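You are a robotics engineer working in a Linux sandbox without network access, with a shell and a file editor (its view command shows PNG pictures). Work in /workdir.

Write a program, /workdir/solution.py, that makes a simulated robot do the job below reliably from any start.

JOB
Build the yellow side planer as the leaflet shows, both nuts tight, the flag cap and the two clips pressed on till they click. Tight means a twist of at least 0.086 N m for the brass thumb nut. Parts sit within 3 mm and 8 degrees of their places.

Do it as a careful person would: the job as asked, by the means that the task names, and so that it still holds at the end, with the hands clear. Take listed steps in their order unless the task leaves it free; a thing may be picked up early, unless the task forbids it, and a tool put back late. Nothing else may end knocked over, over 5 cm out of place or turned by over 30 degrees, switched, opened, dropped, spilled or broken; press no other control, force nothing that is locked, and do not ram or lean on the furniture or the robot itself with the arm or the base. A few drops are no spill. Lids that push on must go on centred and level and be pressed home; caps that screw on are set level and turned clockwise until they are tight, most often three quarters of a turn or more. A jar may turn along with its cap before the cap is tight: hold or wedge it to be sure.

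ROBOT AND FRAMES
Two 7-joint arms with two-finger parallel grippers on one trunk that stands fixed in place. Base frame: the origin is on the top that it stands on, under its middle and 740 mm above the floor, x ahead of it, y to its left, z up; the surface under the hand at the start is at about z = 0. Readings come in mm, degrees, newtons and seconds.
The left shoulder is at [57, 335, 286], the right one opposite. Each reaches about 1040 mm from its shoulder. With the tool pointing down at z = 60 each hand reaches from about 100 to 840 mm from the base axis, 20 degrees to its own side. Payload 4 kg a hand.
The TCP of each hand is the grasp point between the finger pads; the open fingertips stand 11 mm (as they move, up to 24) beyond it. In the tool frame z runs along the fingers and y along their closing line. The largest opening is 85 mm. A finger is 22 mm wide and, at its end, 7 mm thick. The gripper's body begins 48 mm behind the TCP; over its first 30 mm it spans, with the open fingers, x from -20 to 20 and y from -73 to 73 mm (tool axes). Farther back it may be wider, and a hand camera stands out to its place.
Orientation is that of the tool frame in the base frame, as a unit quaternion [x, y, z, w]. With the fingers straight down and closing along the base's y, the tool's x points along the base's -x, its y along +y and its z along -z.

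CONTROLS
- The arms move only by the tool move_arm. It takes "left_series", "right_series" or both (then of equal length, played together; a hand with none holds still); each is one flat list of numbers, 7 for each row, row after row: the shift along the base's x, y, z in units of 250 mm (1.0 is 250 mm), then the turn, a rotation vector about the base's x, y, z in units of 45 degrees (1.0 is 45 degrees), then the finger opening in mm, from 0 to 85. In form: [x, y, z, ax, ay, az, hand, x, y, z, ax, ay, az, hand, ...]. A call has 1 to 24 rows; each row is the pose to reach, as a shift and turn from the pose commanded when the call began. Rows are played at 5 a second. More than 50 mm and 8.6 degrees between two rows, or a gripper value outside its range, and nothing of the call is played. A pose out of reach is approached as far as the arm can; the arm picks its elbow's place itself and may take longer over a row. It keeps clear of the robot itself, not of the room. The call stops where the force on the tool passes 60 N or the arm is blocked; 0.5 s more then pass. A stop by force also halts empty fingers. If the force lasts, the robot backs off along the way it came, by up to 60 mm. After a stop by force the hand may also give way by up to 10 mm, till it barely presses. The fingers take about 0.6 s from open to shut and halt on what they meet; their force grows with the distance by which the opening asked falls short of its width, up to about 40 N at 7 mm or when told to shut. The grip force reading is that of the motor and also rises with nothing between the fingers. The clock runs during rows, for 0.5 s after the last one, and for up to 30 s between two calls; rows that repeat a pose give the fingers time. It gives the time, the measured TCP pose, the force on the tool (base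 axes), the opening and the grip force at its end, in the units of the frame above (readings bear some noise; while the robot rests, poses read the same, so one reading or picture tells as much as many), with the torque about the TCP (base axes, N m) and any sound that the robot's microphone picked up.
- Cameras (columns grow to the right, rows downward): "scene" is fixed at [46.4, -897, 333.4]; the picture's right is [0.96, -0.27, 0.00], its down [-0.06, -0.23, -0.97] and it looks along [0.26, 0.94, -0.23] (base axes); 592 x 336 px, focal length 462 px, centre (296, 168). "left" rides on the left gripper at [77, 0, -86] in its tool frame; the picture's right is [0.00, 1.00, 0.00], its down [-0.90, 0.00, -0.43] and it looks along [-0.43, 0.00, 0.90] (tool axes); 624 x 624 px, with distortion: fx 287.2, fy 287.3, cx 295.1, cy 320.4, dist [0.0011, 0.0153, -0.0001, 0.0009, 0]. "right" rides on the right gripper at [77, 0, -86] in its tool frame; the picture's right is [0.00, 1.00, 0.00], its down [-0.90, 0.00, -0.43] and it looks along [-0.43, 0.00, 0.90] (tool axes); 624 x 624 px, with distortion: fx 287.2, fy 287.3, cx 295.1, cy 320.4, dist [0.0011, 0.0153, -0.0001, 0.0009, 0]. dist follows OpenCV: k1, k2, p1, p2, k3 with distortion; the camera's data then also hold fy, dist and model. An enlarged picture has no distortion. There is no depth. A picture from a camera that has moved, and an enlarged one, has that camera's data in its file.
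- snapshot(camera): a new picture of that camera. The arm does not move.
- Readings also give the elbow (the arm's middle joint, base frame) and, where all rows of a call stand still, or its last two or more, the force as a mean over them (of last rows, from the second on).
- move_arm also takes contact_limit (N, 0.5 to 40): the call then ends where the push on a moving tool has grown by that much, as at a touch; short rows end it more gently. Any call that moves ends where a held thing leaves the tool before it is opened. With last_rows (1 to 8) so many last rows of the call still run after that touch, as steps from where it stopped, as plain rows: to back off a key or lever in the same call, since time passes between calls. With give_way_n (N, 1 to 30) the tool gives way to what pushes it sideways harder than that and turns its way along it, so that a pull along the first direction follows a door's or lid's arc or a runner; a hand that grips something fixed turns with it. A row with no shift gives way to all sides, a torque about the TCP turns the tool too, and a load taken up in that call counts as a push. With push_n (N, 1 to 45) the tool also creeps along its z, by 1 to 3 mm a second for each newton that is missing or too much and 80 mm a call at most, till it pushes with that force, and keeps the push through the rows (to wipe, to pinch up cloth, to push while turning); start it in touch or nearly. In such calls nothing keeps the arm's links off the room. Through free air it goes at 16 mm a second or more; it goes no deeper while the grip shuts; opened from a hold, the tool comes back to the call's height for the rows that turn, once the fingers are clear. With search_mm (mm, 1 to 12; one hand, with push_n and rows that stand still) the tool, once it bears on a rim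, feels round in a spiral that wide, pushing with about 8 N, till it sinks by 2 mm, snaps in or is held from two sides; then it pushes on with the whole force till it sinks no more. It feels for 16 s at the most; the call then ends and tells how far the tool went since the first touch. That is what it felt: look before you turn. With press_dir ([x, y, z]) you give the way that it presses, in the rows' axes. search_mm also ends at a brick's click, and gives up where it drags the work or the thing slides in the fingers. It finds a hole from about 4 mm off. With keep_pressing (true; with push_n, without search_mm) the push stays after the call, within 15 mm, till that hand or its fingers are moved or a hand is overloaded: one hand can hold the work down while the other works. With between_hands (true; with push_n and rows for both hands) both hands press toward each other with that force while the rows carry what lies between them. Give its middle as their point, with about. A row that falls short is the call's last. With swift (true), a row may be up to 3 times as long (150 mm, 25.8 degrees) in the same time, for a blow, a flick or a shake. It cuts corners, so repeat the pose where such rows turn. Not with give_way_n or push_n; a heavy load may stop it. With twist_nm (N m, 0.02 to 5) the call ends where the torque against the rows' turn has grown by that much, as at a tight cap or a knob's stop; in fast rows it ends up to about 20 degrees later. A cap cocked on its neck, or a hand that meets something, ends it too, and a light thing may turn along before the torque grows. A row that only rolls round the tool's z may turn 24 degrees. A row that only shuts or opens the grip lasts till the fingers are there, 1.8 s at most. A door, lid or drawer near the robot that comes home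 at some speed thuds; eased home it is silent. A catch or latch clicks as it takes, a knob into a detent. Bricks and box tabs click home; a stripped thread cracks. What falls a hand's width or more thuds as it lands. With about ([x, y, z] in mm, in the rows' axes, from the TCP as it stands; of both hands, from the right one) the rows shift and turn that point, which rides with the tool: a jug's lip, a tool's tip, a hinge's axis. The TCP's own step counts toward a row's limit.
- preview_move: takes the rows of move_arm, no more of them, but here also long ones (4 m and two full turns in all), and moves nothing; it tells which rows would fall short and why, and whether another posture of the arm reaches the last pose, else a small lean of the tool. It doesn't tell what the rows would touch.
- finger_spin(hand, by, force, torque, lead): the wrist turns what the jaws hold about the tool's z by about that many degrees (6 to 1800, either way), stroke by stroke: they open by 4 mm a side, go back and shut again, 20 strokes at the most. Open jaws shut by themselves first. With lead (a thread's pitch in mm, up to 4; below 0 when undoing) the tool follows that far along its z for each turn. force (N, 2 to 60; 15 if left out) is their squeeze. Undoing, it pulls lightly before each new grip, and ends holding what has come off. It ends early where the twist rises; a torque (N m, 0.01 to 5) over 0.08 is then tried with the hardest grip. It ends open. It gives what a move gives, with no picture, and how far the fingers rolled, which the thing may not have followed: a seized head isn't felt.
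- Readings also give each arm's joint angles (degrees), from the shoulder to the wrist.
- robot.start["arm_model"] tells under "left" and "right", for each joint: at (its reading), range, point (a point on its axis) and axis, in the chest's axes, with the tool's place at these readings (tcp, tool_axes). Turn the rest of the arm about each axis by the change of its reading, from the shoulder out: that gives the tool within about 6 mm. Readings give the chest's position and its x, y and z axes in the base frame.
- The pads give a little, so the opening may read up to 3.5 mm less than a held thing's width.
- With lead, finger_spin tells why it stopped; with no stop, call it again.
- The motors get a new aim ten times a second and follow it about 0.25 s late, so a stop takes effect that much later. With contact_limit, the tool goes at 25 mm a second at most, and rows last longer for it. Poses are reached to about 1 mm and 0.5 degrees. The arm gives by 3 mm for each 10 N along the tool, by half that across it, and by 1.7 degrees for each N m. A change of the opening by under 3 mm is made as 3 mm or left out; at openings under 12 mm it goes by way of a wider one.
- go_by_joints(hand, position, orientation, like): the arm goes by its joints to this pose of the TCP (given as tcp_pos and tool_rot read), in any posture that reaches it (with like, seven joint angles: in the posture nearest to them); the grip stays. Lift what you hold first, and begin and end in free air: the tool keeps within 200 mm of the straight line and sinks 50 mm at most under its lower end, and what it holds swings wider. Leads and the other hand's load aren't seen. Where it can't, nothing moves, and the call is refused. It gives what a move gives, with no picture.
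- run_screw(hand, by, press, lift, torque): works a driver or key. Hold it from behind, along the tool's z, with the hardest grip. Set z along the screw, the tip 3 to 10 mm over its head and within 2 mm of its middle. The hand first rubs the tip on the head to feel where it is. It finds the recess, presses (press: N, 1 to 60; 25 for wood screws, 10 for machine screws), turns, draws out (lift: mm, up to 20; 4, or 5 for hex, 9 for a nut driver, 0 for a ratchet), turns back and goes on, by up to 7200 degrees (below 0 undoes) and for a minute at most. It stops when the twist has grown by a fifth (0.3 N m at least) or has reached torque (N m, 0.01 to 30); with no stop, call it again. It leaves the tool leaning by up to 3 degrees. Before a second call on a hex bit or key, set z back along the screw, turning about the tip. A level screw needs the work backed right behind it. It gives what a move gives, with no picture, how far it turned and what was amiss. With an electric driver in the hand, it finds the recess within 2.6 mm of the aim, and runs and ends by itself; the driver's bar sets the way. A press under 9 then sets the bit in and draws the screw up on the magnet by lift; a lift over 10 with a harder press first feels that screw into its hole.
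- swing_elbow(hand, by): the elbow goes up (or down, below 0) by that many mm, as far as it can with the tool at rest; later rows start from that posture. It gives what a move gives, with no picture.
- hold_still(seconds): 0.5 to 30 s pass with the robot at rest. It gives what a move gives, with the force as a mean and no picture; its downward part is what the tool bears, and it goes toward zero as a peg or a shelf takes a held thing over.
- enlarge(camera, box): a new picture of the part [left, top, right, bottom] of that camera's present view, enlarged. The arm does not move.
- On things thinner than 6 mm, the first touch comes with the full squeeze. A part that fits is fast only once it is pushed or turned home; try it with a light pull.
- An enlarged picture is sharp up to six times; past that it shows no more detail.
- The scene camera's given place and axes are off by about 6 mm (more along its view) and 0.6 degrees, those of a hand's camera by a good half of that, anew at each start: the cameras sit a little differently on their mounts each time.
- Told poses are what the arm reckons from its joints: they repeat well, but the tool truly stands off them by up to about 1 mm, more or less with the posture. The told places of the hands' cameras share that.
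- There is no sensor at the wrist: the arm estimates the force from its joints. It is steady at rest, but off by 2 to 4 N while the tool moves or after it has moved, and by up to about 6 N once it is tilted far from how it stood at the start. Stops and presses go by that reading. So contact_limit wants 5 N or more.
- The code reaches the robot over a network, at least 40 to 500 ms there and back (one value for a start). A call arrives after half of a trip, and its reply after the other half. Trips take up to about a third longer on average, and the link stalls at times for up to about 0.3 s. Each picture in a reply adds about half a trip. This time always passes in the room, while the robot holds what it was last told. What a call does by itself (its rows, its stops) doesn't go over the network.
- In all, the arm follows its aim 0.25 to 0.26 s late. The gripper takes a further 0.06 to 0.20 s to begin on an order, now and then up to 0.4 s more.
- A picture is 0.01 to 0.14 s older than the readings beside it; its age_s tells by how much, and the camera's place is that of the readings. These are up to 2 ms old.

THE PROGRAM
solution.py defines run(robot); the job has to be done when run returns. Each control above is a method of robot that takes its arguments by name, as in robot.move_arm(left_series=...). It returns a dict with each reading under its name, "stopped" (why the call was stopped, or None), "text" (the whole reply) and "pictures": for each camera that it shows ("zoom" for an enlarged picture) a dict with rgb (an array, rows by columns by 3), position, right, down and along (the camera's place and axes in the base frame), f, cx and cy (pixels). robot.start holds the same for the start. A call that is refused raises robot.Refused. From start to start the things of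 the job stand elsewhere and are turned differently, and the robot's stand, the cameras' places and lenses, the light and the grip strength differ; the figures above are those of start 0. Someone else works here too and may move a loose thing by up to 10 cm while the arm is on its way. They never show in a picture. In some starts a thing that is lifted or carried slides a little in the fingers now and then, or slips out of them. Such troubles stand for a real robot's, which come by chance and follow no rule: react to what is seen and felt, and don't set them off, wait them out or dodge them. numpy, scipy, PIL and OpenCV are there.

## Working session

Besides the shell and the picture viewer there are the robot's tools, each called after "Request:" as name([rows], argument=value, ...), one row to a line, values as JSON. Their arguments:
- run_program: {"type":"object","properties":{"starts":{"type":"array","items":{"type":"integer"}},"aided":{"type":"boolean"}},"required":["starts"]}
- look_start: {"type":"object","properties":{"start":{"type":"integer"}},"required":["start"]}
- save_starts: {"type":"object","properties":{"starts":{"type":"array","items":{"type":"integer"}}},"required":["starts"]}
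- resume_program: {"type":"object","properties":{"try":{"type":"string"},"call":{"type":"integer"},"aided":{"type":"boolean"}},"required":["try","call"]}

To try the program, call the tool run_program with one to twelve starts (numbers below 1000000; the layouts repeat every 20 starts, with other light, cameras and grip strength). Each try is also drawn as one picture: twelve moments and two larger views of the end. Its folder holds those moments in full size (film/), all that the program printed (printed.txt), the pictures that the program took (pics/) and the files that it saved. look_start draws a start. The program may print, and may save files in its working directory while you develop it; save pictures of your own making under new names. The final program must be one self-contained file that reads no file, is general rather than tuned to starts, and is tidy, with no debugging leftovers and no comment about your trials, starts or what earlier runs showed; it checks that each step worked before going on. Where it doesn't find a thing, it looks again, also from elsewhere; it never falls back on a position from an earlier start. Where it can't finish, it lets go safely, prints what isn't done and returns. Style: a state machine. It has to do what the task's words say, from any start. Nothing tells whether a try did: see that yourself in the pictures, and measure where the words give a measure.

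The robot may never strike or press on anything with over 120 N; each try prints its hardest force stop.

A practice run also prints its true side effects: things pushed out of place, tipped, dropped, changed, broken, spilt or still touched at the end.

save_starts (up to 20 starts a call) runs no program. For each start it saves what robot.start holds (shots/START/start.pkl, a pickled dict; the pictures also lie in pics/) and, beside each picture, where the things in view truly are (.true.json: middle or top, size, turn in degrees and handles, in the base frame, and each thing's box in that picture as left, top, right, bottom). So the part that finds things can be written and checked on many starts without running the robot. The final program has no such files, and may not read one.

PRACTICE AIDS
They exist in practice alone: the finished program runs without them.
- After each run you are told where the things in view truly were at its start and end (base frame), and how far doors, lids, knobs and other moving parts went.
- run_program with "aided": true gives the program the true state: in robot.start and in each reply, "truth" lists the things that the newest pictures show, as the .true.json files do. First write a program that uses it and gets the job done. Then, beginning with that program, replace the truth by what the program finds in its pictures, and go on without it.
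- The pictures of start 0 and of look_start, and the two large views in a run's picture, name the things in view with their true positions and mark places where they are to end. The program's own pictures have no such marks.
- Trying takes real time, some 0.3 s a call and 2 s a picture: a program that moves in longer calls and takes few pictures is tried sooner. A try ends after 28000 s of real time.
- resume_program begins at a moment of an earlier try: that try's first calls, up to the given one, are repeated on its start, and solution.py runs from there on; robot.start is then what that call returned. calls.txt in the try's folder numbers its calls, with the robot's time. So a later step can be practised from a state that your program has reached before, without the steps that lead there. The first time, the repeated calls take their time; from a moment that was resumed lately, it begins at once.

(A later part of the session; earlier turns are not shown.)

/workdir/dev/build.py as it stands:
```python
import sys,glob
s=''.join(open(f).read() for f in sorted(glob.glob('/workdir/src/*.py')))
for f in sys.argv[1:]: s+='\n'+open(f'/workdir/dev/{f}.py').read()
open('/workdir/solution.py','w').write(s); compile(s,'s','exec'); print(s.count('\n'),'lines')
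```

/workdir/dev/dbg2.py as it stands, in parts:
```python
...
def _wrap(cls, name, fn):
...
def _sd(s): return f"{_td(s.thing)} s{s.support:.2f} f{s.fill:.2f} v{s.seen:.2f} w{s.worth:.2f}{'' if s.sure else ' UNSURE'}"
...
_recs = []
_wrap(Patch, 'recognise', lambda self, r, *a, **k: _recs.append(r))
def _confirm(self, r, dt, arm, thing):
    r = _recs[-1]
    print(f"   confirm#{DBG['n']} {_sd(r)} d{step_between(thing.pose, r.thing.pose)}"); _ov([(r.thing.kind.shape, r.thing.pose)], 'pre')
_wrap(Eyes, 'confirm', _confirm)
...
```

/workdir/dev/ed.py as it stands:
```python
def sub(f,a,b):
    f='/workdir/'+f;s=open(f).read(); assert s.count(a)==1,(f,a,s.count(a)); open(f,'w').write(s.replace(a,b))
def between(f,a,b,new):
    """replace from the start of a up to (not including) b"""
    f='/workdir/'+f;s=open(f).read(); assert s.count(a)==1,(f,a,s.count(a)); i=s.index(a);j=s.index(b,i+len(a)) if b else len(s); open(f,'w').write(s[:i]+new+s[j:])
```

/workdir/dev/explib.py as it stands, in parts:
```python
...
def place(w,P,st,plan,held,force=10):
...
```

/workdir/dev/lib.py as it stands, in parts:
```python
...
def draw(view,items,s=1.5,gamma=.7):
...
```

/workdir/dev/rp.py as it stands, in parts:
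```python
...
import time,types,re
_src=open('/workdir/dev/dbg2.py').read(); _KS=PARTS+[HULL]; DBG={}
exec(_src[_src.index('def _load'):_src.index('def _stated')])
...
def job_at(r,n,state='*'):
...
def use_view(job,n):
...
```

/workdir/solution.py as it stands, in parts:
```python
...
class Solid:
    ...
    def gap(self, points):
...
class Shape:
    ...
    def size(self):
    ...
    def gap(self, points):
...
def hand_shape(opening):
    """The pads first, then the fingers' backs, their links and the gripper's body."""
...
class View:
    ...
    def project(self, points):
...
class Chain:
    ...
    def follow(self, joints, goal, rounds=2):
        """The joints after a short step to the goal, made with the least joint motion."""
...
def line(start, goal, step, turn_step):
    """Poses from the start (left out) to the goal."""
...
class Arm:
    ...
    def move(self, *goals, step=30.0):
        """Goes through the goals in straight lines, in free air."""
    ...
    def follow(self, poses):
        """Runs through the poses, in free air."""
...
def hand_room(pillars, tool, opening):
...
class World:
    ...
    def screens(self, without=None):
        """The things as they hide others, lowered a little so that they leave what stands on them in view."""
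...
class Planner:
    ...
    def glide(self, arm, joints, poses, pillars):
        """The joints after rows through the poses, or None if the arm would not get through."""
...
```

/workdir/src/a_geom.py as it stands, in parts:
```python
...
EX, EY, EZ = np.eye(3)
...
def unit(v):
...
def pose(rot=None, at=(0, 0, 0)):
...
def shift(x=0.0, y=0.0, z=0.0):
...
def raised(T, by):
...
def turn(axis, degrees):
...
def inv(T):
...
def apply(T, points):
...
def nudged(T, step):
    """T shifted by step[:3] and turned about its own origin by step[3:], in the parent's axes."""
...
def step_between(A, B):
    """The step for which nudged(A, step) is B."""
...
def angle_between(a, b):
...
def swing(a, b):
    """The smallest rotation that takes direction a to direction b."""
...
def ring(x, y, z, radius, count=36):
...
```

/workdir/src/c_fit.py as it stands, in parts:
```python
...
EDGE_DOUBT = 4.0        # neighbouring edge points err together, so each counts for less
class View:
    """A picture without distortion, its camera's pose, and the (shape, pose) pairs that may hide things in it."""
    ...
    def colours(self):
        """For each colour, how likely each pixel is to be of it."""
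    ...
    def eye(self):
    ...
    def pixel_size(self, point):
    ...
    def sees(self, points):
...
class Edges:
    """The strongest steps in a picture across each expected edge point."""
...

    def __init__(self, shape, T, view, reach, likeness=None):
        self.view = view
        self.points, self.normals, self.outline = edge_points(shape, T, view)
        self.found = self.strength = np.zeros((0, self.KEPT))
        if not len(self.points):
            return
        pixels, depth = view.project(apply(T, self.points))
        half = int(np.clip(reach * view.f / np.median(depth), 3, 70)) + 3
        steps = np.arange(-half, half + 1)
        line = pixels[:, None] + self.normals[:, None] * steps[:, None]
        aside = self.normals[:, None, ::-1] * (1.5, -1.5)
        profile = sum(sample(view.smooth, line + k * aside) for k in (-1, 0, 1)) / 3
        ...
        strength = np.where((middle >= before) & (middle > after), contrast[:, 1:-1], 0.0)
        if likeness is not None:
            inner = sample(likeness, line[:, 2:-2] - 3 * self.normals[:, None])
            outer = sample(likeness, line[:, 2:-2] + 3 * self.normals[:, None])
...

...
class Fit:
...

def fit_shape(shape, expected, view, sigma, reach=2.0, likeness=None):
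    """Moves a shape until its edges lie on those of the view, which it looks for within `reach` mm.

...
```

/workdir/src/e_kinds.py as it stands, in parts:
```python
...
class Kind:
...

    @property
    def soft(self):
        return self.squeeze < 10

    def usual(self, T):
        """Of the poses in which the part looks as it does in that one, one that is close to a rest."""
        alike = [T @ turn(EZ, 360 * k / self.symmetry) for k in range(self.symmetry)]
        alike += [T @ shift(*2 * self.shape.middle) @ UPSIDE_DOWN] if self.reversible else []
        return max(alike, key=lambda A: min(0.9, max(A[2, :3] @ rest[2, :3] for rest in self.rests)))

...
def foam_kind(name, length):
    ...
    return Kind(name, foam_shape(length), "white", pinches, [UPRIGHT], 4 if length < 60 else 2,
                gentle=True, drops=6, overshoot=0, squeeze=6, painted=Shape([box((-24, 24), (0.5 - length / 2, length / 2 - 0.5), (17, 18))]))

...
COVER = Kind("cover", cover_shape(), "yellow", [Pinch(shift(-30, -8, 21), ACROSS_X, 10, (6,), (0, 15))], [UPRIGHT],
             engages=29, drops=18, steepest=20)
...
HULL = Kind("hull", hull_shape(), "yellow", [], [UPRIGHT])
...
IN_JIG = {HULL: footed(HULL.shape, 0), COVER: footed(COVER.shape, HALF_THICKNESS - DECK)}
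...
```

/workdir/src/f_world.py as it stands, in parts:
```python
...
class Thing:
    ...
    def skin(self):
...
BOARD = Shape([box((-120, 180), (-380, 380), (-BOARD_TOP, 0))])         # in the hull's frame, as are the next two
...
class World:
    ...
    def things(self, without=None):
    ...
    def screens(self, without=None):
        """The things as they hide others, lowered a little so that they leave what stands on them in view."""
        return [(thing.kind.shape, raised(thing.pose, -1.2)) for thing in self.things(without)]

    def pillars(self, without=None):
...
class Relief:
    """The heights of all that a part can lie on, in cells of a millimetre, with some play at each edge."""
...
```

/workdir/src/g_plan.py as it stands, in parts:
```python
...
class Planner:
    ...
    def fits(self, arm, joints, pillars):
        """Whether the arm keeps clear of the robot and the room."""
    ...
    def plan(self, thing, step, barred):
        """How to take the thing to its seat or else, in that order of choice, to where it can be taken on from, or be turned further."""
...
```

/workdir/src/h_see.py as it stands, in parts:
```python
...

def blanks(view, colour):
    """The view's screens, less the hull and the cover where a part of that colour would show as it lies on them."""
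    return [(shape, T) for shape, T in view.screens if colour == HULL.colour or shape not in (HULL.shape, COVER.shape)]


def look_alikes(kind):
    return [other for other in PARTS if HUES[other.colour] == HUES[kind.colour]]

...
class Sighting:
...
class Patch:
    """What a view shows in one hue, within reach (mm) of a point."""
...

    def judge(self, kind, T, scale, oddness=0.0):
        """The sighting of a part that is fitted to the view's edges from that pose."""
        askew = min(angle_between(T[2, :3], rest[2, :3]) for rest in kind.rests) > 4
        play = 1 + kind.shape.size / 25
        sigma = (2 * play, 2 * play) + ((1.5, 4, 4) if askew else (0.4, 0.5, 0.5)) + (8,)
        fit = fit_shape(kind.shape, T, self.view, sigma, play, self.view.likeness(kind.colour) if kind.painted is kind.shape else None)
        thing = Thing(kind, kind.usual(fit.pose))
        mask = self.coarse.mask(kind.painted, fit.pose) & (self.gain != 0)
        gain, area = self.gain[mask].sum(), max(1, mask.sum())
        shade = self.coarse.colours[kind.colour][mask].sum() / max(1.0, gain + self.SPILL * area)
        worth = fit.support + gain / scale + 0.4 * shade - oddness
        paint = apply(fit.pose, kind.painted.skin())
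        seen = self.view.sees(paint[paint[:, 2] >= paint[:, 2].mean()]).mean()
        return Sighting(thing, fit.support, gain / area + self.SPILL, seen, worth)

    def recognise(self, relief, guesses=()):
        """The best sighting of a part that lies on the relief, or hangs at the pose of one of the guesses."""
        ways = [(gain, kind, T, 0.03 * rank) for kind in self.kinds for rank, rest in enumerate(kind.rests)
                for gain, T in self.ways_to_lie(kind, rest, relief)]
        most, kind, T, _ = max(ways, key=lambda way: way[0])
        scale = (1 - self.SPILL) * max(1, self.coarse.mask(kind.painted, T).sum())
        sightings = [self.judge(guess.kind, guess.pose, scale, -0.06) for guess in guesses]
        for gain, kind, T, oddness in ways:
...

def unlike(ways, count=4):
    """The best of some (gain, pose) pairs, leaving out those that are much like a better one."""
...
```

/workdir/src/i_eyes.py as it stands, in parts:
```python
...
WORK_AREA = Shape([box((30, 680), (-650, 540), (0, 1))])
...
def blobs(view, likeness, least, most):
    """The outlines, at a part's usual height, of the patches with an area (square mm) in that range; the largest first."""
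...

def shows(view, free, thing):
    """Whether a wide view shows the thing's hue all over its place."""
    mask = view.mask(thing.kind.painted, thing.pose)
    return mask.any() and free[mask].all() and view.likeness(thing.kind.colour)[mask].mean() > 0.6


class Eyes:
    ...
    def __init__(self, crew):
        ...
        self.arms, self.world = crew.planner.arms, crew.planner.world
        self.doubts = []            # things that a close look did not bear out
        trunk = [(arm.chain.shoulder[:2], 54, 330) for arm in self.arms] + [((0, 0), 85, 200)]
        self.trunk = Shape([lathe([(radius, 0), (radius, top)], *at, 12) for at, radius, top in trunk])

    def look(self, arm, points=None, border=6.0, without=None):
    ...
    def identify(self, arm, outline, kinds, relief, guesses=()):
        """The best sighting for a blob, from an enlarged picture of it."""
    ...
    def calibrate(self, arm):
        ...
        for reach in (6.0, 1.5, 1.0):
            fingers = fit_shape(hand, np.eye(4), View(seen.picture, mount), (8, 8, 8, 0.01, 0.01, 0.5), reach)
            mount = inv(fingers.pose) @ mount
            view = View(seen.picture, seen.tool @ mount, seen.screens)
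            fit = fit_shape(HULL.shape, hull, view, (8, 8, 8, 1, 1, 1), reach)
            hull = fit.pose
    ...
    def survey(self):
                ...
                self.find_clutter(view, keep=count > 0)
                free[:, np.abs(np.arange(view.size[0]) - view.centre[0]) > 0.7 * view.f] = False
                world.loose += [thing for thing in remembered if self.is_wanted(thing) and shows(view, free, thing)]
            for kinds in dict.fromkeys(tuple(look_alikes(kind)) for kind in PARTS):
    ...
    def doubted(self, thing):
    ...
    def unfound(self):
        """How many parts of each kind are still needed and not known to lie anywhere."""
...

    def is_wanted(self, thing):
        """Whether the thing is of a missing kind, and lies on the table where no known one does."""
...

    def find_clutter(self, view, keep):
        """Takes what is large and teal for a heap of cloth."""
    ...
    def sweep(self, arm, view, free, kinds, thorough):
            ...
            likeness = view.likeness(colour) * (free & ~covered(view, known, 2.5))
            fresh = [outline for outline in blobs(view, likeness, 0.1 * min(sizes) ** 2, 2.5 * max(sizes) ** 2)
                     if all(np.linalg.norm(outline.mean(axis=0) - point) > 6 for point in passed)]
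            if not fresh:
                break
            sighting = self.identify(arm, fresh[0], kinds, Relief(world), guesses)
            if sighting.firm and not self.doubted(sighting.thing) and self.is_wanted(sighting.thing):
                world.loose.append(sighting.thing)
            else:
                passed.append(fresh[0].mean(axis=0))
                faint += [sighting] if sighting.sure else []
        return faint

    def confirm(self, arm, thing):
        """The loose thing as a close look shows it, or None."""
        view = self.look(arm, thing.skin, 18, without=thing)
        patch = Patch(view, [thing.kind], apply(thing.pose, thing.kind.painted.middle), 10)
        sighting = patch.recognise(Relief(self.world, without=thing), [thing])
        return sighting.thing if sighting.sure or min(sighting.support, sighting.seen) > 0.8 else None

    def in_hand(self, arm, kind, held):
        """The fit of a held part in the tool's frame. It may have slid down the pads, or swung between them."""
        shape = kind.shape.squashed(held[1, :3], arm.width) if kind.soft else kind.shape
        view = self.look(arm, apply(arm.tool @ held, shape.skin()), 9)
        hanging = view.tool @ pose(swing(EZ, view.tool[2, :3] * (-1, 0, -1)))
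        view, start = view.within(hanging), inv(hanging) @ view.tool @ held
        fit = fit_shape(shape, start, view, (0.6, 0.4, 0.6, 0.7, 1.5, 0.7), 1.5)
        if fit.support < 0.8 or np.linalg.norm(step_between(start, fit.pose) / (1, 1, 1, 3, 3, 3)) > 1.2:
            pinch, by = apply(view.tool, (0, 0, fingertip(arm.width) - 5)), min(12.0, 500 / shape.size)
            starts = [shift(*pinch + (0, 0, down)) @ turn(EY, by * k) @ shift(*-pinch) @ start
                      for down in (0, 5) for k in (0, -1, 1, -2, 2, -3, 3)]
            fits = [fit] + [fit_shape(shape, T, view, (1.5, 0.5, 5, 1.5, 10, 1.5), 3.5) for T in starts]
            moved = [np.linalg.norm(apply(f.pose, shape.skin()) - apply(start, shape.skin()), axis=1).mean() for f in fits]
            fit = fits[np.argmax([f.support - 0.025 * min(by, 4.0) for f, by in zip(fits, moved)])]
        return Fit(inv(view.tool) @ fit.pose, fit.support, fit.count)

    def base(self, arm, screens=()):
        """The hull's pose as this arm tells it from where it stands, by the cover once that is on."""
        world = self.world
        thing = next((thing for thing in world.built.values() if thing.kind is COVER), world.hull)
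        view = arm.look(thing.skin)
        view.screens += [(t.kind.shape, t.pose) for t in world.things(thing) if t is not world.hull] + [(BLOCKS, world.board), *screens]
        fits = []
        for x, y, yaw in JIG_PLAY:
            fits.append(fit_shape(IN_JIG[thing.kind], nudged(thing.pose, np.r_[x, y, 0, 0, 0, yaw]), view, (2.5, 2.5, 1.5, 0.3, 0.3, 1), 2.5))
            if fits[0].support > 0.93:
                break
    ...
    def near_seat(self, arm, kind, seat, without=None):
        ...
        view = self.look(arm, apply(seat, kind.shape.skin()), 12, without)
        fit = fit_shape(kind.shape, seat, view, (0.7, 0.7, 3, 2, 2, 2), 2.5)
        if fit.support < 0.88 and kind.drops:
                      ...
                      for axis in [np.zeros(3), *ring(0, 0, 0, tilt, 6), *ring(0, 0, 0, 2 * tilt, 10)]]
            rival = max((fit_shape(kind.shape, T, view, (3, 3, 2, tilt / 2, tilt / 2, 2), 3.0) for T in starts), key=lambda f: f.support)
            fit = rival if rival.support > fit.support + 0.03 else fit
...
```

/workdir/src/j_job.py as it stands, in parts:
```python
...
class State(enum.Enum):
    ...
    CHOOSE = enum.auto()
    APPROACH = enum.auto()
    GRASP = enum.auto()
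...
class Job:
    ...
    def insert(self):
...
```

```bash
cd /workdir && cat > /tmp/e2.py <<'EOF'
import sys,re; sys.path.insert(0,'/workdir/dev')
from ed import *
between('src/c_fit.py','def fit_shape(',None,'''def fit_shape(shape, expected, views, sigma, reach=2.0, colour=None):
    """Moves a shape until its edges lie on those of the views, which it looks for within `reach` mm.

    sigma tells how far (mm, degrees; the views' axes) it may be from the expected pose.
    """
    def pulls(spread):
        return [np.concatenate(column) for column in zip(*(found.pulls(T, spread) for found in edges))]

    T, stiffness = expected, np.diag(1 / np.square(np.asarray(sigma, float)))
    finest = max(0.15, 0.7 * views[0].pixel_size(T[:3, 3]))
    for k in range(max(0, int(np.log(reach / finest) / 0.51)) + 3):
        spread = max(finest, reach * 0.6 ** k)
        edges = [found for found in (Edges(shape, T, view, 2 * spread, colour) for view in views) if len(found.points)]
        if not edges:
            return Fit(T, 0.0, 0)
        for _ in range(4):
            miss, weight, slope = pulls(spread)
            scaled = slope.T * (weight / (EDGE_DOUBT * spread) ** 2)
            T = nudged(T, np.linalg.solve(scaled @ slope + stiffness,
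                                          scaled @ miss + stiffness @ step_between(T, expected)))
    weight = pulls(2 * finest)[1]
    return Fit(T, float(weight.mean()), len(weight))
''')
sub('src/c_fit.py','def __init__(self, shape, T, view, reach, likeness=None):','def __init__(self, shape, T, view, reach, colour=None):')
sub('src/c_fit.py','''        if likeness is not None:
''','''        if colour:
            likeness = view.likeness(colour)
''')
sub('src/i_eyes.py','View(seen.picture, mount), (8','[View(seen.picture, mount)], (8')
sub('src/i_eyes.py','hull, view, (8','hull, [view], (8')
sub('src/i_eyes.py','start, view, (0.6','start, [view], (0.6')
sub('src/i_eyes.py','T, view, (1.5','T, [view], (1.5')
sub('src/i_eyes.py','''            fits.append(fit_shape(IN_JIG[thing.kind], nudged(thing.pose, np.r_[x, y, 0, 0, 0, yaw]), view, (2.5, 2.5, 1.5, 0.3, 0.3, 1), 2.5))
''','''            start = nudged(thing.pose, np.r_[x, y, 0, 0, 0, yaw])
            fits.append(fit_shape(IN_JIG[thing.kind], start, [view], (2.5, 2.5, 1.5, 0.3, 0.3, 1), 2.5))
''')
sub('src/i_eyes.py','seat, view, (0.7','seat, [view], (0.7')
sub('src/i_eyes.py','T, view, (3, 3, 2,','T, [view], (3, 3, 2,')

# the board hides what lies low beside it
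between('src/h_see.py','def blanks(','def look_alikes','''def blanks(view, colour):
    """The view's screens, less those on which a part of that colour would show as it lies on them."""
    grounds = [BOARD] if colour == HULL.colour else [BOARD, HULL.shape, COVER.shape]
    return [(shape, T) for shape, T in view.screens if shape not in grounds]


''')
sub('src/f_world.py','''        return [(thing.kind.shape, raised(thing.pose, -1.2)) for thing in self.things(without)]
''','''        board = [] if self.board is None else [(BOARD, self.board)]
        return [(shape, raised(T, -1.2)) for shape, T in board + [(t.kind.shape, t.pose) for t in self.things(without)]]
''')
between('src/h_see.py','    def judge(','    def recognise(','''    def judge(self, kind, T, scale, oddness=0.0):
        """The sighting of a part that is fitted to the view's edges from that pose."""
        play = 1 + kind.shape.size / 25
        sigma = (2 * play, 2 * play) + ((1.5, 4, 4) if kind.askew(T) else (0.4, 0.5, 0.5)) + (8,)
        return self.rate(kind, fit_shape(kind.shape, T, [self.view], sigma, play, kind.plain), scale, oddness)

    def rate(self, kind, fit, scale, oddness):
        mask = self.coarse.mask(kind.painted, fit.pose) & (self.gain != 0)
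        gain, area = self.gain[mask].sum(), max(1, mask.sum())
        shade = self.coarse.colours[kind.colour][mask].sum() / max(1.0, gain + self.SPILL * area)
        worth = fit.support + gain / scale + 0.4 * shade - oddness
        paint = apply(fit.pose, kind.painted.skin())
        seen = self.view.sees(paint[paint[:, 2] >= paint[:, 2].mean()]).mean()
        return Sighting(Thing(kind, kind.usual(fit.pose)), fit.support, gain / area + self.SPILL, seen, worth)

    def scale(self, kind, T):
        """The gain of a silhouette that is full of the hue."""
        return (1 - self.SPILL) * max(1, self.coarse.mask(kind.painted, T).sum())

''')
sub('src/h_see.py','''        scale = (1 - self.SPILL) * max(1, self.coarse.mask(kind.painted, T).sum())
        sightings''','''        scale = self.scale(kind, T)
        sightings''')
sub('src/h_see.py','''def unlike(ways, count=4):''','''class Pair:
    """Patches of one part in views from two places. They tell its depth, so it is found however it leans."""

    def __init__(self, patches, thing):
        self.patches, self.kind, self.near = patches, thing.kind, apply(thing.pose, thing.kind.painted.middle)
        self.scales = [patch.scale(thing.kind, thing.pose) for patch in patches]

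    def align(self, T):
        """The gain of the part in that turn, and its pose, shifted to where its best places in both views meet."""
        total, across, pulls = 0.0, np.zeros((3, 3)), np.zeros(3)
        for patch, scale in zip(self.patches, self.scales):
            gain, aligned = patch.align(self.kind, T)
            point = apply(aligned, self.kind.painted.middle)
            ray = unit(point - patch.view.eye)
            flat = np.eye(3) - 0.999 * np.outer(ray, ray)
            total, across, pulls = total + gain / scale, across + flat, pulls + flat @ point
        return total, shift(*np.linalg.solve(across, pulls) - apply(T, self.kind.painted.middle)) @ T

    def climb(self, T):
        """The pose, near that one, in which the part's silhouettes fit best."""
        for by in np.array([12, 12, 6, 3]) * min(1.0, 70 / self.kind.shape.size):
            middle = shift(*apply(T, self.kind.painted.middle))
            tries = [nudged(middle, np.r_[0, 0, 0, axis]) @ inv(middle) @ T for axis in by * np.r_[np.zeros((1, 3)), np.eye(3), -np.eye(3)]]
            T = max(map(self.align, tries), key=lambda way: way[0])[1]
        return T

    def judge(self, T, sigma, oddness):
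        kind = self.kind
        fit = fit_shape(kind.shape, T, [patch.view for patch in self.patches], sigma, 1 + kind.shape.size / 25, kind.plain)
        sightings = [patch.rate(kind, fit, scale, oddness) for patch, scale in zip(self.patches, self.scales)]
        best = max(sightings, key=lambda sighting: sighting.seen)
        best.worth = np.mean([sighting.worth for sighting in sightings])
        return best

    def recognise(self, guesses):
        """The best sighting, from the guessed poses or, of a small part, from any turn."""
        kind, free = self.kind, (3, 3, 4, 8, 8, 8)
        ups = [point for z in np.linspace(-1, 1, 9) for point in ring(0, 0, np.sin(z * np.pi / 2), np.cos(z * np.pi / 2), int(16.5 - 15 * z * z))]
        turns = [pose(swing(EZ, up)) @ turn(EZ, spin) for up in ups for spin in range(0, 360 // kind.symmetry, 30)]
        ways = [self.align(shift(*self.near) @ T @ shift(*-kind.painted.middle)) for T in turns if kind.shape.size < 90]
        starts = [T for _, T in unlike([(gain, kind.usual(T)) for gain, T in ways], 6)]
        sightings = [self.judge(T, (2, 2, 0.4, 0.5, 0.5, 6), -0.08) for T in guesses if not kind.askew(T)]
        sightings += [self.judge(start, free, -0.04) for T in guesses for start in (T, self.climb(T))]
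        sightings += [self.judge(self.climb(T), free, 0.0) for T in starts]
        return max(sightings, key=lambda sighting: sighting.worth)


def unlike(ways, count=4):''')
sub('src/e_kinds.py','''    def usual(self, T):''','''    @property
    def plain(self):
        """Its colour, if it has that all over."""
        return self.colour if self.painted is self.shape else None

    def askew(self, T):
        return min(angle_between(T[2, :3], rest[2, :3]) for rest in self.rests) > 4

    def usual(self, T):''')
sub('src/e_kinds.py','squeeze=6,','squeeze=9,')
EOF
python3 /tmp/e2.py && sed -n 79,86p src/a_geom.py && cat > dev/t_pair.py <<'EOF'
from rp import *
import itertools
np.set_printoptions(precision=2,suppress=True)
r='025_start73'; job=job_at(r,176,'APPROACH'); W=job.world; th=job.plan.thing
def patch(n):
    arm,v=use_view(job,n); v=job.eyes.look(arm,without=th); return Patch(v,[th.kind],apply(th.pose,th.kind.painted.middle),14)
ims=[]
for a,b in [(176,180),(180,246),(246,304),(304,309),(176,309),(180,304)]:
    P=[patch(a),patch(b)]; t0=time.time()
    s1=P[0].recognise(Relief(W,without=th),[th]); t1=time.time()
    s=Pair(P,s1.thing).recognise([s1.thing.pose,th.pose])
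    print(a,b,'ang %.0f'%angle_between(P[0].view.eye-th.middle,P[1].view.eye-th.middle),'single',s1.thing.middle,s1.thing.pose[2,:3],'s%.2f w%.2f'%(s1.support,s1.worth),'pair',s.thing.middle,s.thing.pose[:3,2],'s%.2f f%.2f v%.2f w%.2f'%(s.support,s.fill,s.seen,s.worth),'%.1f %.1f'%(t1-t0,time.time()-t1))
    ims+=[cv2.resize(draw(p.view,[(th.kind.shape,s.thing.pose)],1),(300,300)) for p in P]
cv2.imwrite('v/a.jpg',np.vstack([np.hstack(ims[k:k+4]) for k in range(0,len(ims),4)]))
EOF
python3 dev/t_pair.py
```

```text
def swing(a, b):
    """The smallest rotation that takes direction a to direction b."""
    axis = np.cross(unit(a), unit(b))
    if np.linalg.norm(axis) < 1e-8:
        axis = np.cross(a, EX if abs(unit(a)[0]) < 0.9 else EY)
    return rotation(unit(axis) * angle_between(a, b))


176 180 ang 36 single [202.62 135.97  18.27] [-0.58  0.12  0.81] s0.60 w1.36 pair [199.26 135.69  12.14] [0.64 0.1  0.76] s0.70 f0.77 v0.96 w1.57 0.4 1.0
180 246 ang 28 single [198.96 135.93  18.2 ] [-0.58  0.12  0.81] s0.68 w1.59 pair [199.05 135.83  10.94] [0.78 0.08 0.62] s0.74 f0.75 v0.99 w1.59 0.4 1.0
246 304 ang 18 single [201.4  134.98  18.58] [-0.6   0.14  0.79] s0.60 w1.36 pair [198.2  135.75   9.5 ] [0.77 0.06 0.63] s0.76 f0.74 v0.99 w1.59 0.4 1.0
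304 309 ang 34 single [199.   136.14  18.72] [-0.62  0.12  0.78] s0.66 w1.50 pair [198.1  135.58   9.33] [-0.77 -0.07 -0.63] s0.83 f0.74 v0.99 w1.67 0.4 1.0
176 309 ang 10 single [202.62 135.97  18.27] [-0.58  0.12  0.81] s0.60 w1.36 pair [199.06 135.42  11.72] [0.65 0.08 0.75] s0.75 f0.76 v0.91 w1.64 0.4 0.9
180 304 ang 11 single [198.96 135.93  18.2 ] [-0.58  0.12  0.81] s0.68 w1.59 pair [199.04 136.02  17.91] [0.68 0.08 0.73] s0.73 f0.74 v1.00 w1.61 0.4 1.0
```

View /workdir/v/a.jpg

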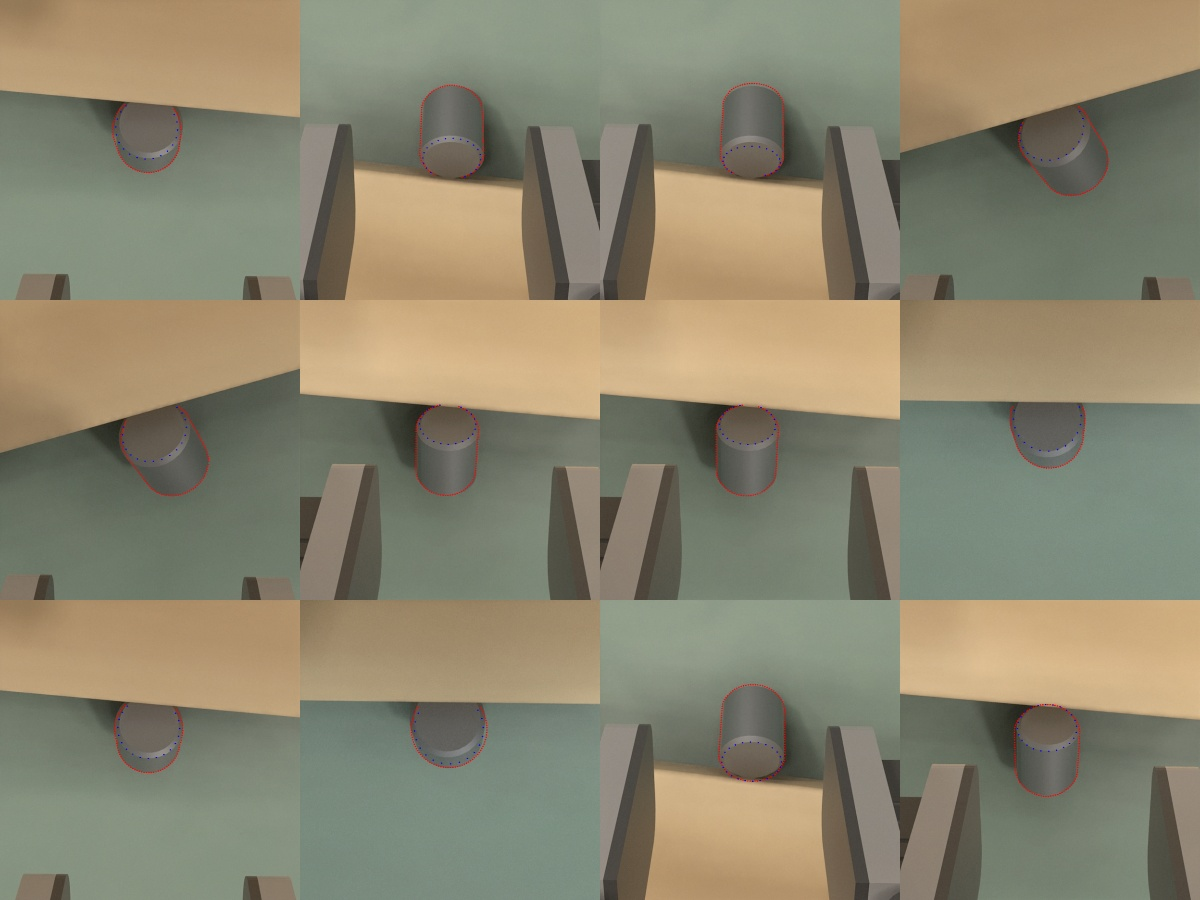

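```bash
cd /workdir && cat > /tmp/e3.py <<'EOF'
import sys,re; sys.path.insert(0,'/workdir/dev')
from ed import *
between('src/i_eyes.py','    def confirm(','    def in_hand(','''    def confirm(self, arm, thing):
        """The loose thing as a close look shows it, or None. Where one view leaves doubt, a second one is taken."""
        def patch():
            return Patch(self.look(arm, thing.skin, 18, thing), [thing.kind], apply(thing.pose, thing.kind.painted.middle), reach=10)

        first, stand = patch(), arm.aim
        sighting = first.recognise(Relief(self.world, without=thing), [thing])
        doubt = sighting.support < 0.62 or thing.kind.askew(sighting.thing.pose) or self.doubted(thing)
        if doubt and sighting.fill > 0.3 and self.step_aside(arm, thing):
            pair = Pair([first, patch()], sighting.thing)
            arm.move(stand)
            sighting = pair.recognise([thing.pose, sighting.thing.pose])
        return sighting.thing if sighting.sure or min(sighting.support, sighting.seen) > 0.8 else None

    def step_aside(self, arm, thing):
        """Shifts the hand to where it sees the thing from another side. Tells whether there was room for that."""
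        def merit(tool):
            view = View(arm.lens, tool @ arm.mount, [(hand_shape(round(arm.width, 1)), tool)] + self.world.screens(thing))
            parallax = angle_between(view.eye - thing.middle, (arm.tool @ arm.mount)[:3, 3] - thing.middle)
            return view.sees(thing.skin).mean() * min(parallax, 22)

        pillars = self.world.pillars()
        for tool in sorted((shift(*offset) @ arm.aim for offset in ring(0, 0, 15, 65, 8)), key=merit, reverse=True)[:5]:
            poses = line(arm.aim, tool, 25, 5)
            clear = all(hand_room(pillars, raised(T, -10), arm.opening) > 3 for T in poses)
            if clear and self.crew.planner.glide(arm, arm.joints, poses, pillars) is not None:
                arm.follow(poses + [tool])
                return True
        return False

''')
sub('src/i_eyes.py','''                free[:, np.abs(np.arange(view.size[0]) - view.centre[0]) > 0.7 * view.f] = False
''','')
sub('src/i_eyes.py','''    """Whether a wide view shows the thing's hue all over its place."""
    mask = view.mask(thing.kind.painted, thing.pose)
    return mask.any() and free[mask].all() and view.likeness(thing.kind.colour)[mask].mean() > 0.6
''','''    """Whether a wide view shows the thing's hue all over its place."""
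    mask = view.mask(thing.kind.painted, thing.pose)
    return is_central(view, thing.middle) and mask.any() and free[mask].all() and view.likeness(thing.kind.colour)[mask].mean() > 0.6
''')
sub('src/i_eyes.py','''def shows(view''','''def is_central(view, point):
    return abs(view.project(point)[0][0] - view.centre[0]) < 0.7 * view.f


def shows(view''')
between('src/i_eyes.py','''            fresh = [outline for outline in blobs(view, likeness, 0.1''','    def confirm(','''            fresh = [outline for outline in blobs(view, likeness, 0.1 * min(sizes) ** 2, 2.5 * max(sizes) ** 2)
                     if (thorough or is_central(view, outline.mean(axis=0)))
                     and all(np.linalg.norm(outline.mean(axis=0) - point) > 6 for point in passed)]
            if not fresh:
                break
            sighting = self.identify(arm, fresh[0], kinds, Relief(world), guesses)
            if not self.adopt(sighting):
                passed.append(fresh[0].mean(axis=0))
                faint += [sighting] if sighting.sure else []
        return faint

    def adopt(self, sighting):
        """Takes a firm sighting into the world, if need be in place of a much poorer one of its kind. Tells whether it did."""
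        thing, loose = sighting.thing, self.world.loose
        if not sighting.firm or self.doubted(thing) or not self.has_room(thing):
            return False
        if thing.kind not in self.unfound():
            poorer = [other for other in loose if other.kind is thing.kind and self.worths.get(other, np.inf) < sighting.worth - 0.2]
            if not poorer:
                return False
            loose.remove(min(poorer, key=self.worths.get))
        loose.append(thing)
        self.worths[thing] = sighting.worth
        return True

''')
between('src/i_eyes.py','    def is_wanted(','    def find_clutter(','''    def has_room(self, thing):
        """Whether the thing lies on the table, where no known one does."""
        overlaps = [(other.kind.shape.gap(apply(inv(other.pose), thing.skin)) < 1).mean() for other in self.world.loose]
        return max(overlaps, default=0) < 0.3 and WORK_AREA.gap(thing.middle[None] * (1, 1, 0))[0] < 1

    def is_wanted(self, thing):
        return thing.kind in self.unfound() and self.has_room(thing)

''')
sub('src/i_eyes.py','''        self.doubts = []            # things that a close look did not bear out
''','''        self.doubts = []            # things that a close look did not bear out
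        self.worths = {}            # of the sightings by which things are known
''')
sub('dev/dbg2.py',"""_wrap(Patch, 'recognise', lambda self, r, *a, **k: _recs.append(r))
""","""_wrap(Patch, 'recognise', lambda self, r, *a, **k: _recs.append(r))
def _pair(self, r, dt, guesses): print(f"   single {_sd(_recs[-1])} -> pair {dt:.1f}s"); _recs.append(r)
_wrap(Pair, 'recognise', _pair)
""")
EOF
python3 /tmp/e3.py && python3 dev/build.py debug dbg2 && python3 -m pyflakes solution.py 2>&1 | head; cat dev/exp11.py; sed -n 1,12p runs/025_start73/calls.txt | cut -c1-150; ls runs/025_start73/s01[67]*
```

```text
2477 lines
python3.13: No module named pyflakes
RESUME='/workdir/runs/021_start50/s0211_INSERT.pk'
def _insert(self):
    plan=self.plan; arm=plan.arm; arm.aim=arm.tool; arm.opening=0.0; DBG['n']=217
    self.seat=shift(0,.3,0)@plan.goal.pose
    print('h',self.height())
    goal=raised(arm.aim,-8.3)
    for _ in range(3):
        arm.stir(FIRM); arm.feel(goal,.6*FIRM); h=self.height(); print('h',h)
        if h<2.8: break
    self.release()
    return State.END
Job.insert = _insert
1 7.9 s go_by_joints
2 12.1 s go_by_joints
3 12.4 s enlarge
4 12.9 s enlarge
5 16.0 s go_by_joints
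6 17.5 s move_arm
7 17.8 s enlarge
8 19.3 s move_arm
9 26.5 s go_by_joints
10 34.1 s go_by_joints
11 35.7 s move_arm
12 35.9 s enlarge
runs/025_start73/s0161_CARRY.pk
runs/025_start73/s0163_INSERT.pk
runs/025_start73/s0168_RELEASE.pk
runs/025_start73/s0171_APPROACH.pk
runs/025_start73/s0171_CHOOSE.pk
runs/025_start73/s0176_APPROACH.pk
runs/025_start73/s0176_CHOOSE.pk
```

```bash
cd /workdir && cat > dev/exp13.py <<'EOF'
_run13 = run
def run(robot):
    global RESUME
    if robot.start['time'] > 1: RESUME = '/workdir/runs/025_start73/s0171_CHOOSE.pk'
    _run13(robot)
EOF
python3 dev/build.py debug dbg2 exp13 && cat dev/t_seat.py | head -30; timeout 200 python3 dev/t_seat.py 025_start73 2>&1 | tail -8; python3 - <<'EOF'
import ast,builtins,sys
src=open('/workdir/solution.py').read(); t=ast.parse(src)
defined=set(dir(builtins))
for n in ast.walk(t):
    if isinstance(n,(ast.FunctionDef,ast.ClassDef)): defined.add(n.name)
    if isinstance(n,ast.arg): defined.add(n.arg)
    if isinstance(n,ast.Name) and isinstance(n.ctx,ast.Store): defined.add(n.id)
    if isinstance(n,(ast.Import,ast.ImportFrom)):
        for a in n.names: defined.add((a.asname or a.name).split('.')[0])
    if isinstance(n,ast.ExceptHandler) and n.name: defined.add(n.name)
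print({n.id for n in ast.walk(t) if isinstance(n,ast.Name) and n.id not in defined})
EOF
```

```text
2483 lines
from rp import *
import sys
fits=[];_f=fit_shape
G=Eyes.base.__globals__
def ff(*a,**k): r=_f(*a,**k); fits.append(r); return r
G['fit_shape']=ff
tot=0
for d in sorted(sum([glob.glob(f'/workdir/runs/{a}*') for a in sys.argv[1:]],[])):
  r=d.split('/')[-1]; out=[]; hull=None; k_insp=0
  for l in loglines(r):
    m=re.match(r'   (seat|base)#(\d+) ',l)
    if not m: continue
    n=int(m[2])
    try: j=job_at(r,n-1)
    except Exception as e: continue
    if j.state.name not in('RELEASE','INSPECT'): continue
    if m[1]=='base':
        job=j; arm,v=use_view(job,n)
        scr=[(job.plan.thing.kind.shape,job.seat)] if j.state.name=='RELEASE' else []
        hull=job.eyes.base(arm,scr); k_insp=0; continue
    if j.state.name=='RELEASE':
        step=j.plan.goal.step; wo=None
        if step.way=='set': job=j; seat=job.seat
        else: seat=hull@inv(job.world.hull.pose)@job.world.seat(step,job.seat)
    else:
        steps=[s for s in job.world.seats if job.world.todo or s.way=='press']; step=steps[k_insp]; k_insp+=1
        seat=hull@job.world.seats[step]; wo=job.world.built[step]
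    arm,v=use_view(job,n); k=step.kind; fits.clear(); tot+=1
    t=job.eyes.near_seat(arm,k,seat,wo); ok=is_home(t,seat); best=max(f.support for f in fits[1:]) if len(fits)>1 else 0
    if not ok or best>fits[0].support+.04 or fits[0].support<.82: out.append(f"#{n} {k.name[:6]} {'' if ok else 'BAD'} {fits[0].support:.2f}/{best:.2f} {t and step_between(seat,t.pose).round(1)}")
025_start73 3 
set()
```

Request:
resume_program(try="025_start73", call=171)

```text
start 73: the program ran to its end; ended at 1816 s after 510 calls; force stops 0; side effects: none; picture: runs/027_start73/film.png
truly, at the start (base frame, mm): ballast slug middle [387.0, 203.0, 27.0], turned 172.0 degrees; ballast slug middle [153.0, 143.0, 9.0], turned -141.0 degrees; ballast slug middle [188.0, 189.0, 9.0], turned -147.0 degrees; ballast slug middle [259.0, 229.0, 27.0], turned 149.0 degrees; short foam float middle [235.0, 294.0, 27.0], turned 88.0 degrees; long foam float middle [333.0, 140.0, 27.0], turned -3.0 degrees; planer cover middle [455.0, 205.0, 33.0], turned -90.0 degrees; tow arm middle [479.0, -44.0, 48.0], turned -116.0 degrees; tail bracket middle [463.0, -307.0, 34.0], turned 141.0 degrees; strike flag middle [376.0, -294.0, 31.0], turned -180.0 degrees; red release clip middle [171.0, -245.0, 7.0], turned -64.0 degrees; blue release clip middle [185.0, -378.0, 7.0], turned 162.0 degrees; brass thumb nut middle [478.0, -118.0, 25.0], turned -56.0 degrees; brass thumb nut middle [158.0, -188.0, 7.0], turned 75.0 degrees; flag cap middle [235.0, -4.0, 24.0], turned 174.0 degrees; planer leaflet middle [624.0, -70.0, 133.0], turned -90.0 degrees
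truly, at the end (base frame, mm): ballast slug middle [300.0, -130.0, 31.0], turned 172.0 degrees; ballast slug middle [299.0, -29.0, 31.0], turned 149.0 degrees; short foam float middle [343.0, 26.0, 31.0], turned 90.0 degrees; long foam float middle [344.0, -76.0, 31.0], turned -90.0 degrees; planer cover middle [330.0, -39.0, 47.0], turned -90.0 degrees; tow arm middle [343.0, 9.0, 74.0], turned -89.0 degrees; tail bracket middle [344.0, -130.0, 60.0], turned -90.0 degrees; strike flag middle [392.0, -78.0, 48.0], turned -90.0 degrees; red release clip middle [343.0, 28.0, 116.0], turned -90.0 degrees; blue release clip middle [344.0, -111.0, 88.0], turned 91.0 degrees; brass thumb nut middle [343.0, -9.0, 57.0], turned -74.0 degrees; brass thumb nut middle [344.0, -147.0, 57.0], turned 56.0 degrees; flag cap middle [338.0, -59.0, 60.0], turned 168.0 degrees
CARRY: the right arm was stopped: stopped in row 7 (right hand): the held thing left the tool; the commanded pose is now the measured one
GRASP: the right arm was stopped: stopped in row 4 (right hand): the held thing left the tool; the commanded pose is now the measured one
The planer is built.
calls 681 pics 137 real 2423s cpu 75s
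```

```bash
cd /workdir && python3 dev/sm.py 027 | cut -c1-200 | head -40; grep -n -A1 "single" runs/027_start73/log.txt | cut -c1-170; grep -n -B12 -A12 "^GRASP: the right" runs/027_start73/log.txt | cut -c1-200
```

```text
##### 027_start73
== slug[199.7 135.2  19.2] up[-0.6  0.1  0.8] r c2.1 lean 9/30 w15/27 g0.0   4s
   confirm#179 slug[198.2 135.3   9.6] up[-0.7 -0.  -0.7] s0.84 f0.76 v0.98 w1.67 d[  10.5    1.9    3.6 -126.3  -39.   118.3]
== slug[198.2 135.3   9.6] up[-0.7 -0.  -0.7] r c2.3 lean 14/30 w15/33 g0.0 VIA [ 469.6 -212.6   25.4] up[-1.  0.  0.]  1s
== slug[198.1 135.3   9.2] up[-0.7  0.  -0.7] r c2.6 lean 7/37 w15/27 g0.0 VIA [ 469.7 -228.1   25.4] up[-1.  0.  0.]  2s
[SET_ASIDE #200 t561]
== long foam [335.4 138.8  27. ] up[ 0. -0.  1.] l c1.1 lean 0/0 w49/61 g0.0   1s
   confirm#229 long foam [330.3 140.3  26.6] up[-0. -0.  1.] s0.84 f0.95 v1.00 w2.22 d[-5.2  1.5 -0.4 -0.   0.   0. ]
   inhand#234 d[-0.3  0.   3.2  0.1  0.2  0.1] s0.92 n237 w41.6 0.8s
   inhand#241 d[ 3.7  0.  -1.8 -0.   4.8  0.1] s0.98 n245 w41.6 0.7s
   lower#241 MISS h8.5 e1
== tow arm[479.1 -46.   47.3] up[ 0. -0.  1.] r c0.3 lean 0/0 w12/24 g0.0   0s
  #311 t769 move_a9 r  p[373.3  20.8 123.6] w0.0 g30.5  stopped in row 7 (right hand): the held thing left the tool
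CARRY: the right arm was stopped: stopped in row 7 (right hand): the held thing left the tool
== tow arm[388.6  -4.   40.7] up[ 0.8 -0.   0.6] l c2.8 lean 11/45 w12/24 g1.0 VIA [444.4 183.6  18. ] up[0. 0. 1.]  1s
[SET_ASIDE #348 t892]
== tow arm[435.2 199.6  47.4] up[0. 0. 1.] l c0.1 lean 0/0 w12/24 g0.0   0s
   lower#368 MISS h14.1 e0
== tail brack[ 462.8 -307.2   32.9] up[ 0. -0.  1.] r c0.5 lean 0/0 w12/30 g0.0   0s
  #395 t966 move_a13 r {'contact_limit': 18.0} p[ 342.2 -111.7   76.9] w12.1 g37.8  
== flag[ 376.7 -293.9   29.7] up[-0.  0.  1.] r c0.6 lean 1/0 w16/28 g0.2   0s
  #511 t1442 move_a4 r  p[ 394.7 -240.8   79.4] w0.0 g27.7  stopped in row 4 (right hand): the held thing left the tool
GRASP: the right arm was stopped: stopped in row 4 (right hand): the held thing left the tool
== red clip[ 171.7 -245.2    7.4] up[-1.  0. -0.] l c0.9 lean 8/10 w15/27 g0.2 VIA [453.2 210.1  25.9] up[-1.  0.  0.]  1s
[SET_ASIDE #578 t1596]
== blue clip[ 185.5 -378.7    7.4] up[-1.  0. -0.] r c4.7 lean 30/30 w42/54 g3.0 VIA [424.8 181.6  25.9] up[-1.  0.  0.]  5s
[SET_ASIDE #622 t1711]
== blue clip[435.2 199.6  25.9] up[-1.  0.  0.] l c3.2 lean 30/60 w15/27 g0.2   0s
[SET_ASIDE #638 t1747]
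== blue clip[435.2 199.6  25.9] up[-1.  0.  0.] l c3.2 lean 30/60 w15/27 g0.2   0s
  #659 t1781 move_a5 l {'contact_limit': 18.0} p[ 322.3 -112.1  101.9] was asked
  #661 t1784 m SEARCH  [-0.8, 0.3, -7.1] | stopped in row 1 (left hand): it sank and bears again, or is held from two sides
The planer is built.
10:   single slug[202.8 136.3  18.7] up[-0.6  0.1  0.8] s0.57 f0.75 v1.00 w1.37 -> pair 0.9s
11-   confirm#179 slug[198.2 135.3   9.6] up[-0.7 -0.  -0.7] s0.84 f0.76 v0.98 w1.67 d[  10.5    1.9    3.6 -126.3  -39.   118.3]
--
20:   single slug[198.2 135.5   9.5] up[-0.7 -0.  -0.7] s0.83 f0.75 v0.96 w1.78 -> pair 0.9s
21-   confirm#186 slug[198.1 135.3   9.2] up[-0.7  0.  -0.7] s0.76 f0.76 v1.00 w1.71 d[-0.1 -0.1 -0.4 -3.9 -0.5 -4.6]
--
30:   single slug[199.5 135.4  10.5] up[-0.8  0.  -0.7] s0.87 f0.82 v0.95 w1.94 -> pair 1.0s
31-   confirm#193 slug[199.5 135.5  10.3] up[-0.8  0.1 -0.6] s0.78 f0.83 v0.95 w1.77 d[ 1.8  0.2  0.6 -1.5  4.  -1.1]
--
237:   single tow arm[387.5  -2.9  40.7] up[ 0.8 -0.   0.6] s0.88 f0.80 v1.00 w2.01 -> pair 2.9s
238-   confirm#342 tow arm[387.5  -2.8  40.7] up[0.8 0.  0.6] s0.83 f0.80 v1.00 w1.93 d[-1.1  1.8 -0.8  1.5  0.7  0.5]
451-[APPROACH #502 t1418]
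452-  #503 t1420 move_a3 l  p[ 342.4 -148.2  216.9] F[-3.4 -2.  -0.4] M[0.22, -0.39, 0.01] w27.2 g0.2  
453-  #504 t1428 go_by_ l  p[342.2 432.3 525.4] F[-1.2 -2.5  0.4] M[0.26, -0.19, -0.02] w27.2 g0.2 dq[ 3.5  0.   3.  -0.3  0.4  0.3 -0.7] 
454-  #505 t1433 go_by_ r  p[ 394.9 -240.2  215.6] F[-0.1 -0.7  0.1] M[0.15, 0.07, -0.03] w27.2 g0.0 dq[-1.8  0.1 -2.3 -0.3  0.7  0.3 -1.1] 
455-  #506 t1434 move_a5 r  p[ 395.  -240.7  109. ] F[ 0.2  0.8 -0.7] M[0.12, 0.26, -0.02] w27.2 g0.2  
456-   confirm#507 flag[ 376.5 -294.1   29.7] up[-0.  0.  1.] s0.95 f0.86 v0.63 w1.90 d[-0.  -0.3 -0.1  0.   0.1 -0.2]
457-[GRASP #507 t1434]
458-  #508 t1436 move_a1 r  p[ 395.1 -240.5   99.3] F[0.7 0.2 1.3] M[0.12, 0.17, -0.01] w27.2 g0.1  
459-  #509 t1439 move_a9 r {'contact_limit': 10.0} p[ 394.3 -240.9   53.8] F[1.7 0.4 0.3] M[0.12, 0.24, -0.06] w27.2 g0.1  
460-   feel#509 free d[-0.6 -0.1 -0.3 -0.1 -0.1 -0.1] F[1.7 0.4 0.3]
461-  #510 t1440 move_a1 r  p[ 394.4 -240.9   53.9] F[1.6 0.4 0.4] M[0.1, 0.25, -0.05] w16.0 g37.6  
462-  #511 t1442 move_a4 r  p[ 394.7 -240.8   79.4] F[-0.5  0.3  0.1] M[-0.01, -0.02, 0.02] w0.0 g27.7  stopped in row 4 (right hand): the held thing left the tool; the commanded pose is now the measu
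463:GRASP: the right arm was stopped: stopped in row 4 (right hand): the held thing left the tool; the commanded pose is now the measured one
464-[RECOVER #511 t1442]
465-  #512 t1443 move_a1 r  p[ 394.5 -240.8   79.3] F[-0.6  0.3 -0.3] M[0.0, -0.01, 0.01] w23.9 g0.1  
466-[SURVEY #512 t1443]
467-  #513 t1445 move_a4 r  p[ 394.4 -241.   216.7] F[-0.2  1.8 -0.2] M[-0.22, 0.25, -0.05] w23.9 g0.1  
468-  #514 t1450 go_by_ r  p[ 253.5 -559.   524.6] F[ 0.4  0.2 -1.3] M[0.11, 0.18, -0.19] w23.9 g0.2 dq[ 1.7 -0.1  1.5 -0.1  0.1  0.1 -0.3] 
469-  #515 t1458 go_by_ l  p[284.3 150.6 395.6] F[-1.4  0.4  0.1] M[0.05, -0.08, -0.02] w27.2 g0.1 dq[-8.   0.1 -7.4 -0.4 -0.4  0.3  0.3] 
470-  #516 t1459 move_a2 l  p[284.4 150.7 395.6] F[-0.4 -0.7 -0.3] M[0.06, -0.02, 0.05] w84.8 g0.1  
471-   id#518 flag cap[234.9  -4.5  24. ] up[0. 0. 1.] s0.83 f0.66 v1.00 w1.75 1.5s
472-  #519 t1470 go_by_ l  p[342.4 431.5 525.6] F[-2.2 -0.3 -1.9] M[0.06, -0.41, -0.09] w84.8 g0.1 dq[ 4.6  0.1  3.6 -0.4  0.6  0.5 -0.7] 
473-  #520 t1478 go_by_ r  p[ 285.1 -279.9  395.3] F[ 0.8 -1.3 -0.1] M[0.28, 0.31, -0.12] w23.9 g0.1 dq[-1.3  0.2 -0.9 -0.2 -0.4  0.1  0.6] 
474-  #521 t1480 move_a2 r  p[ 285.1 -279.9  395.2] F[ 0.8 -1.3 -0.1] M[0.24, 0.31, -0.12] w85.1 g0.1  
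475-   id#523 flag[ 377.5 -292.5   29.8] up[-0.  0.  1.] s0.91 f0.92 v1.00 w2.20 0.4s
```

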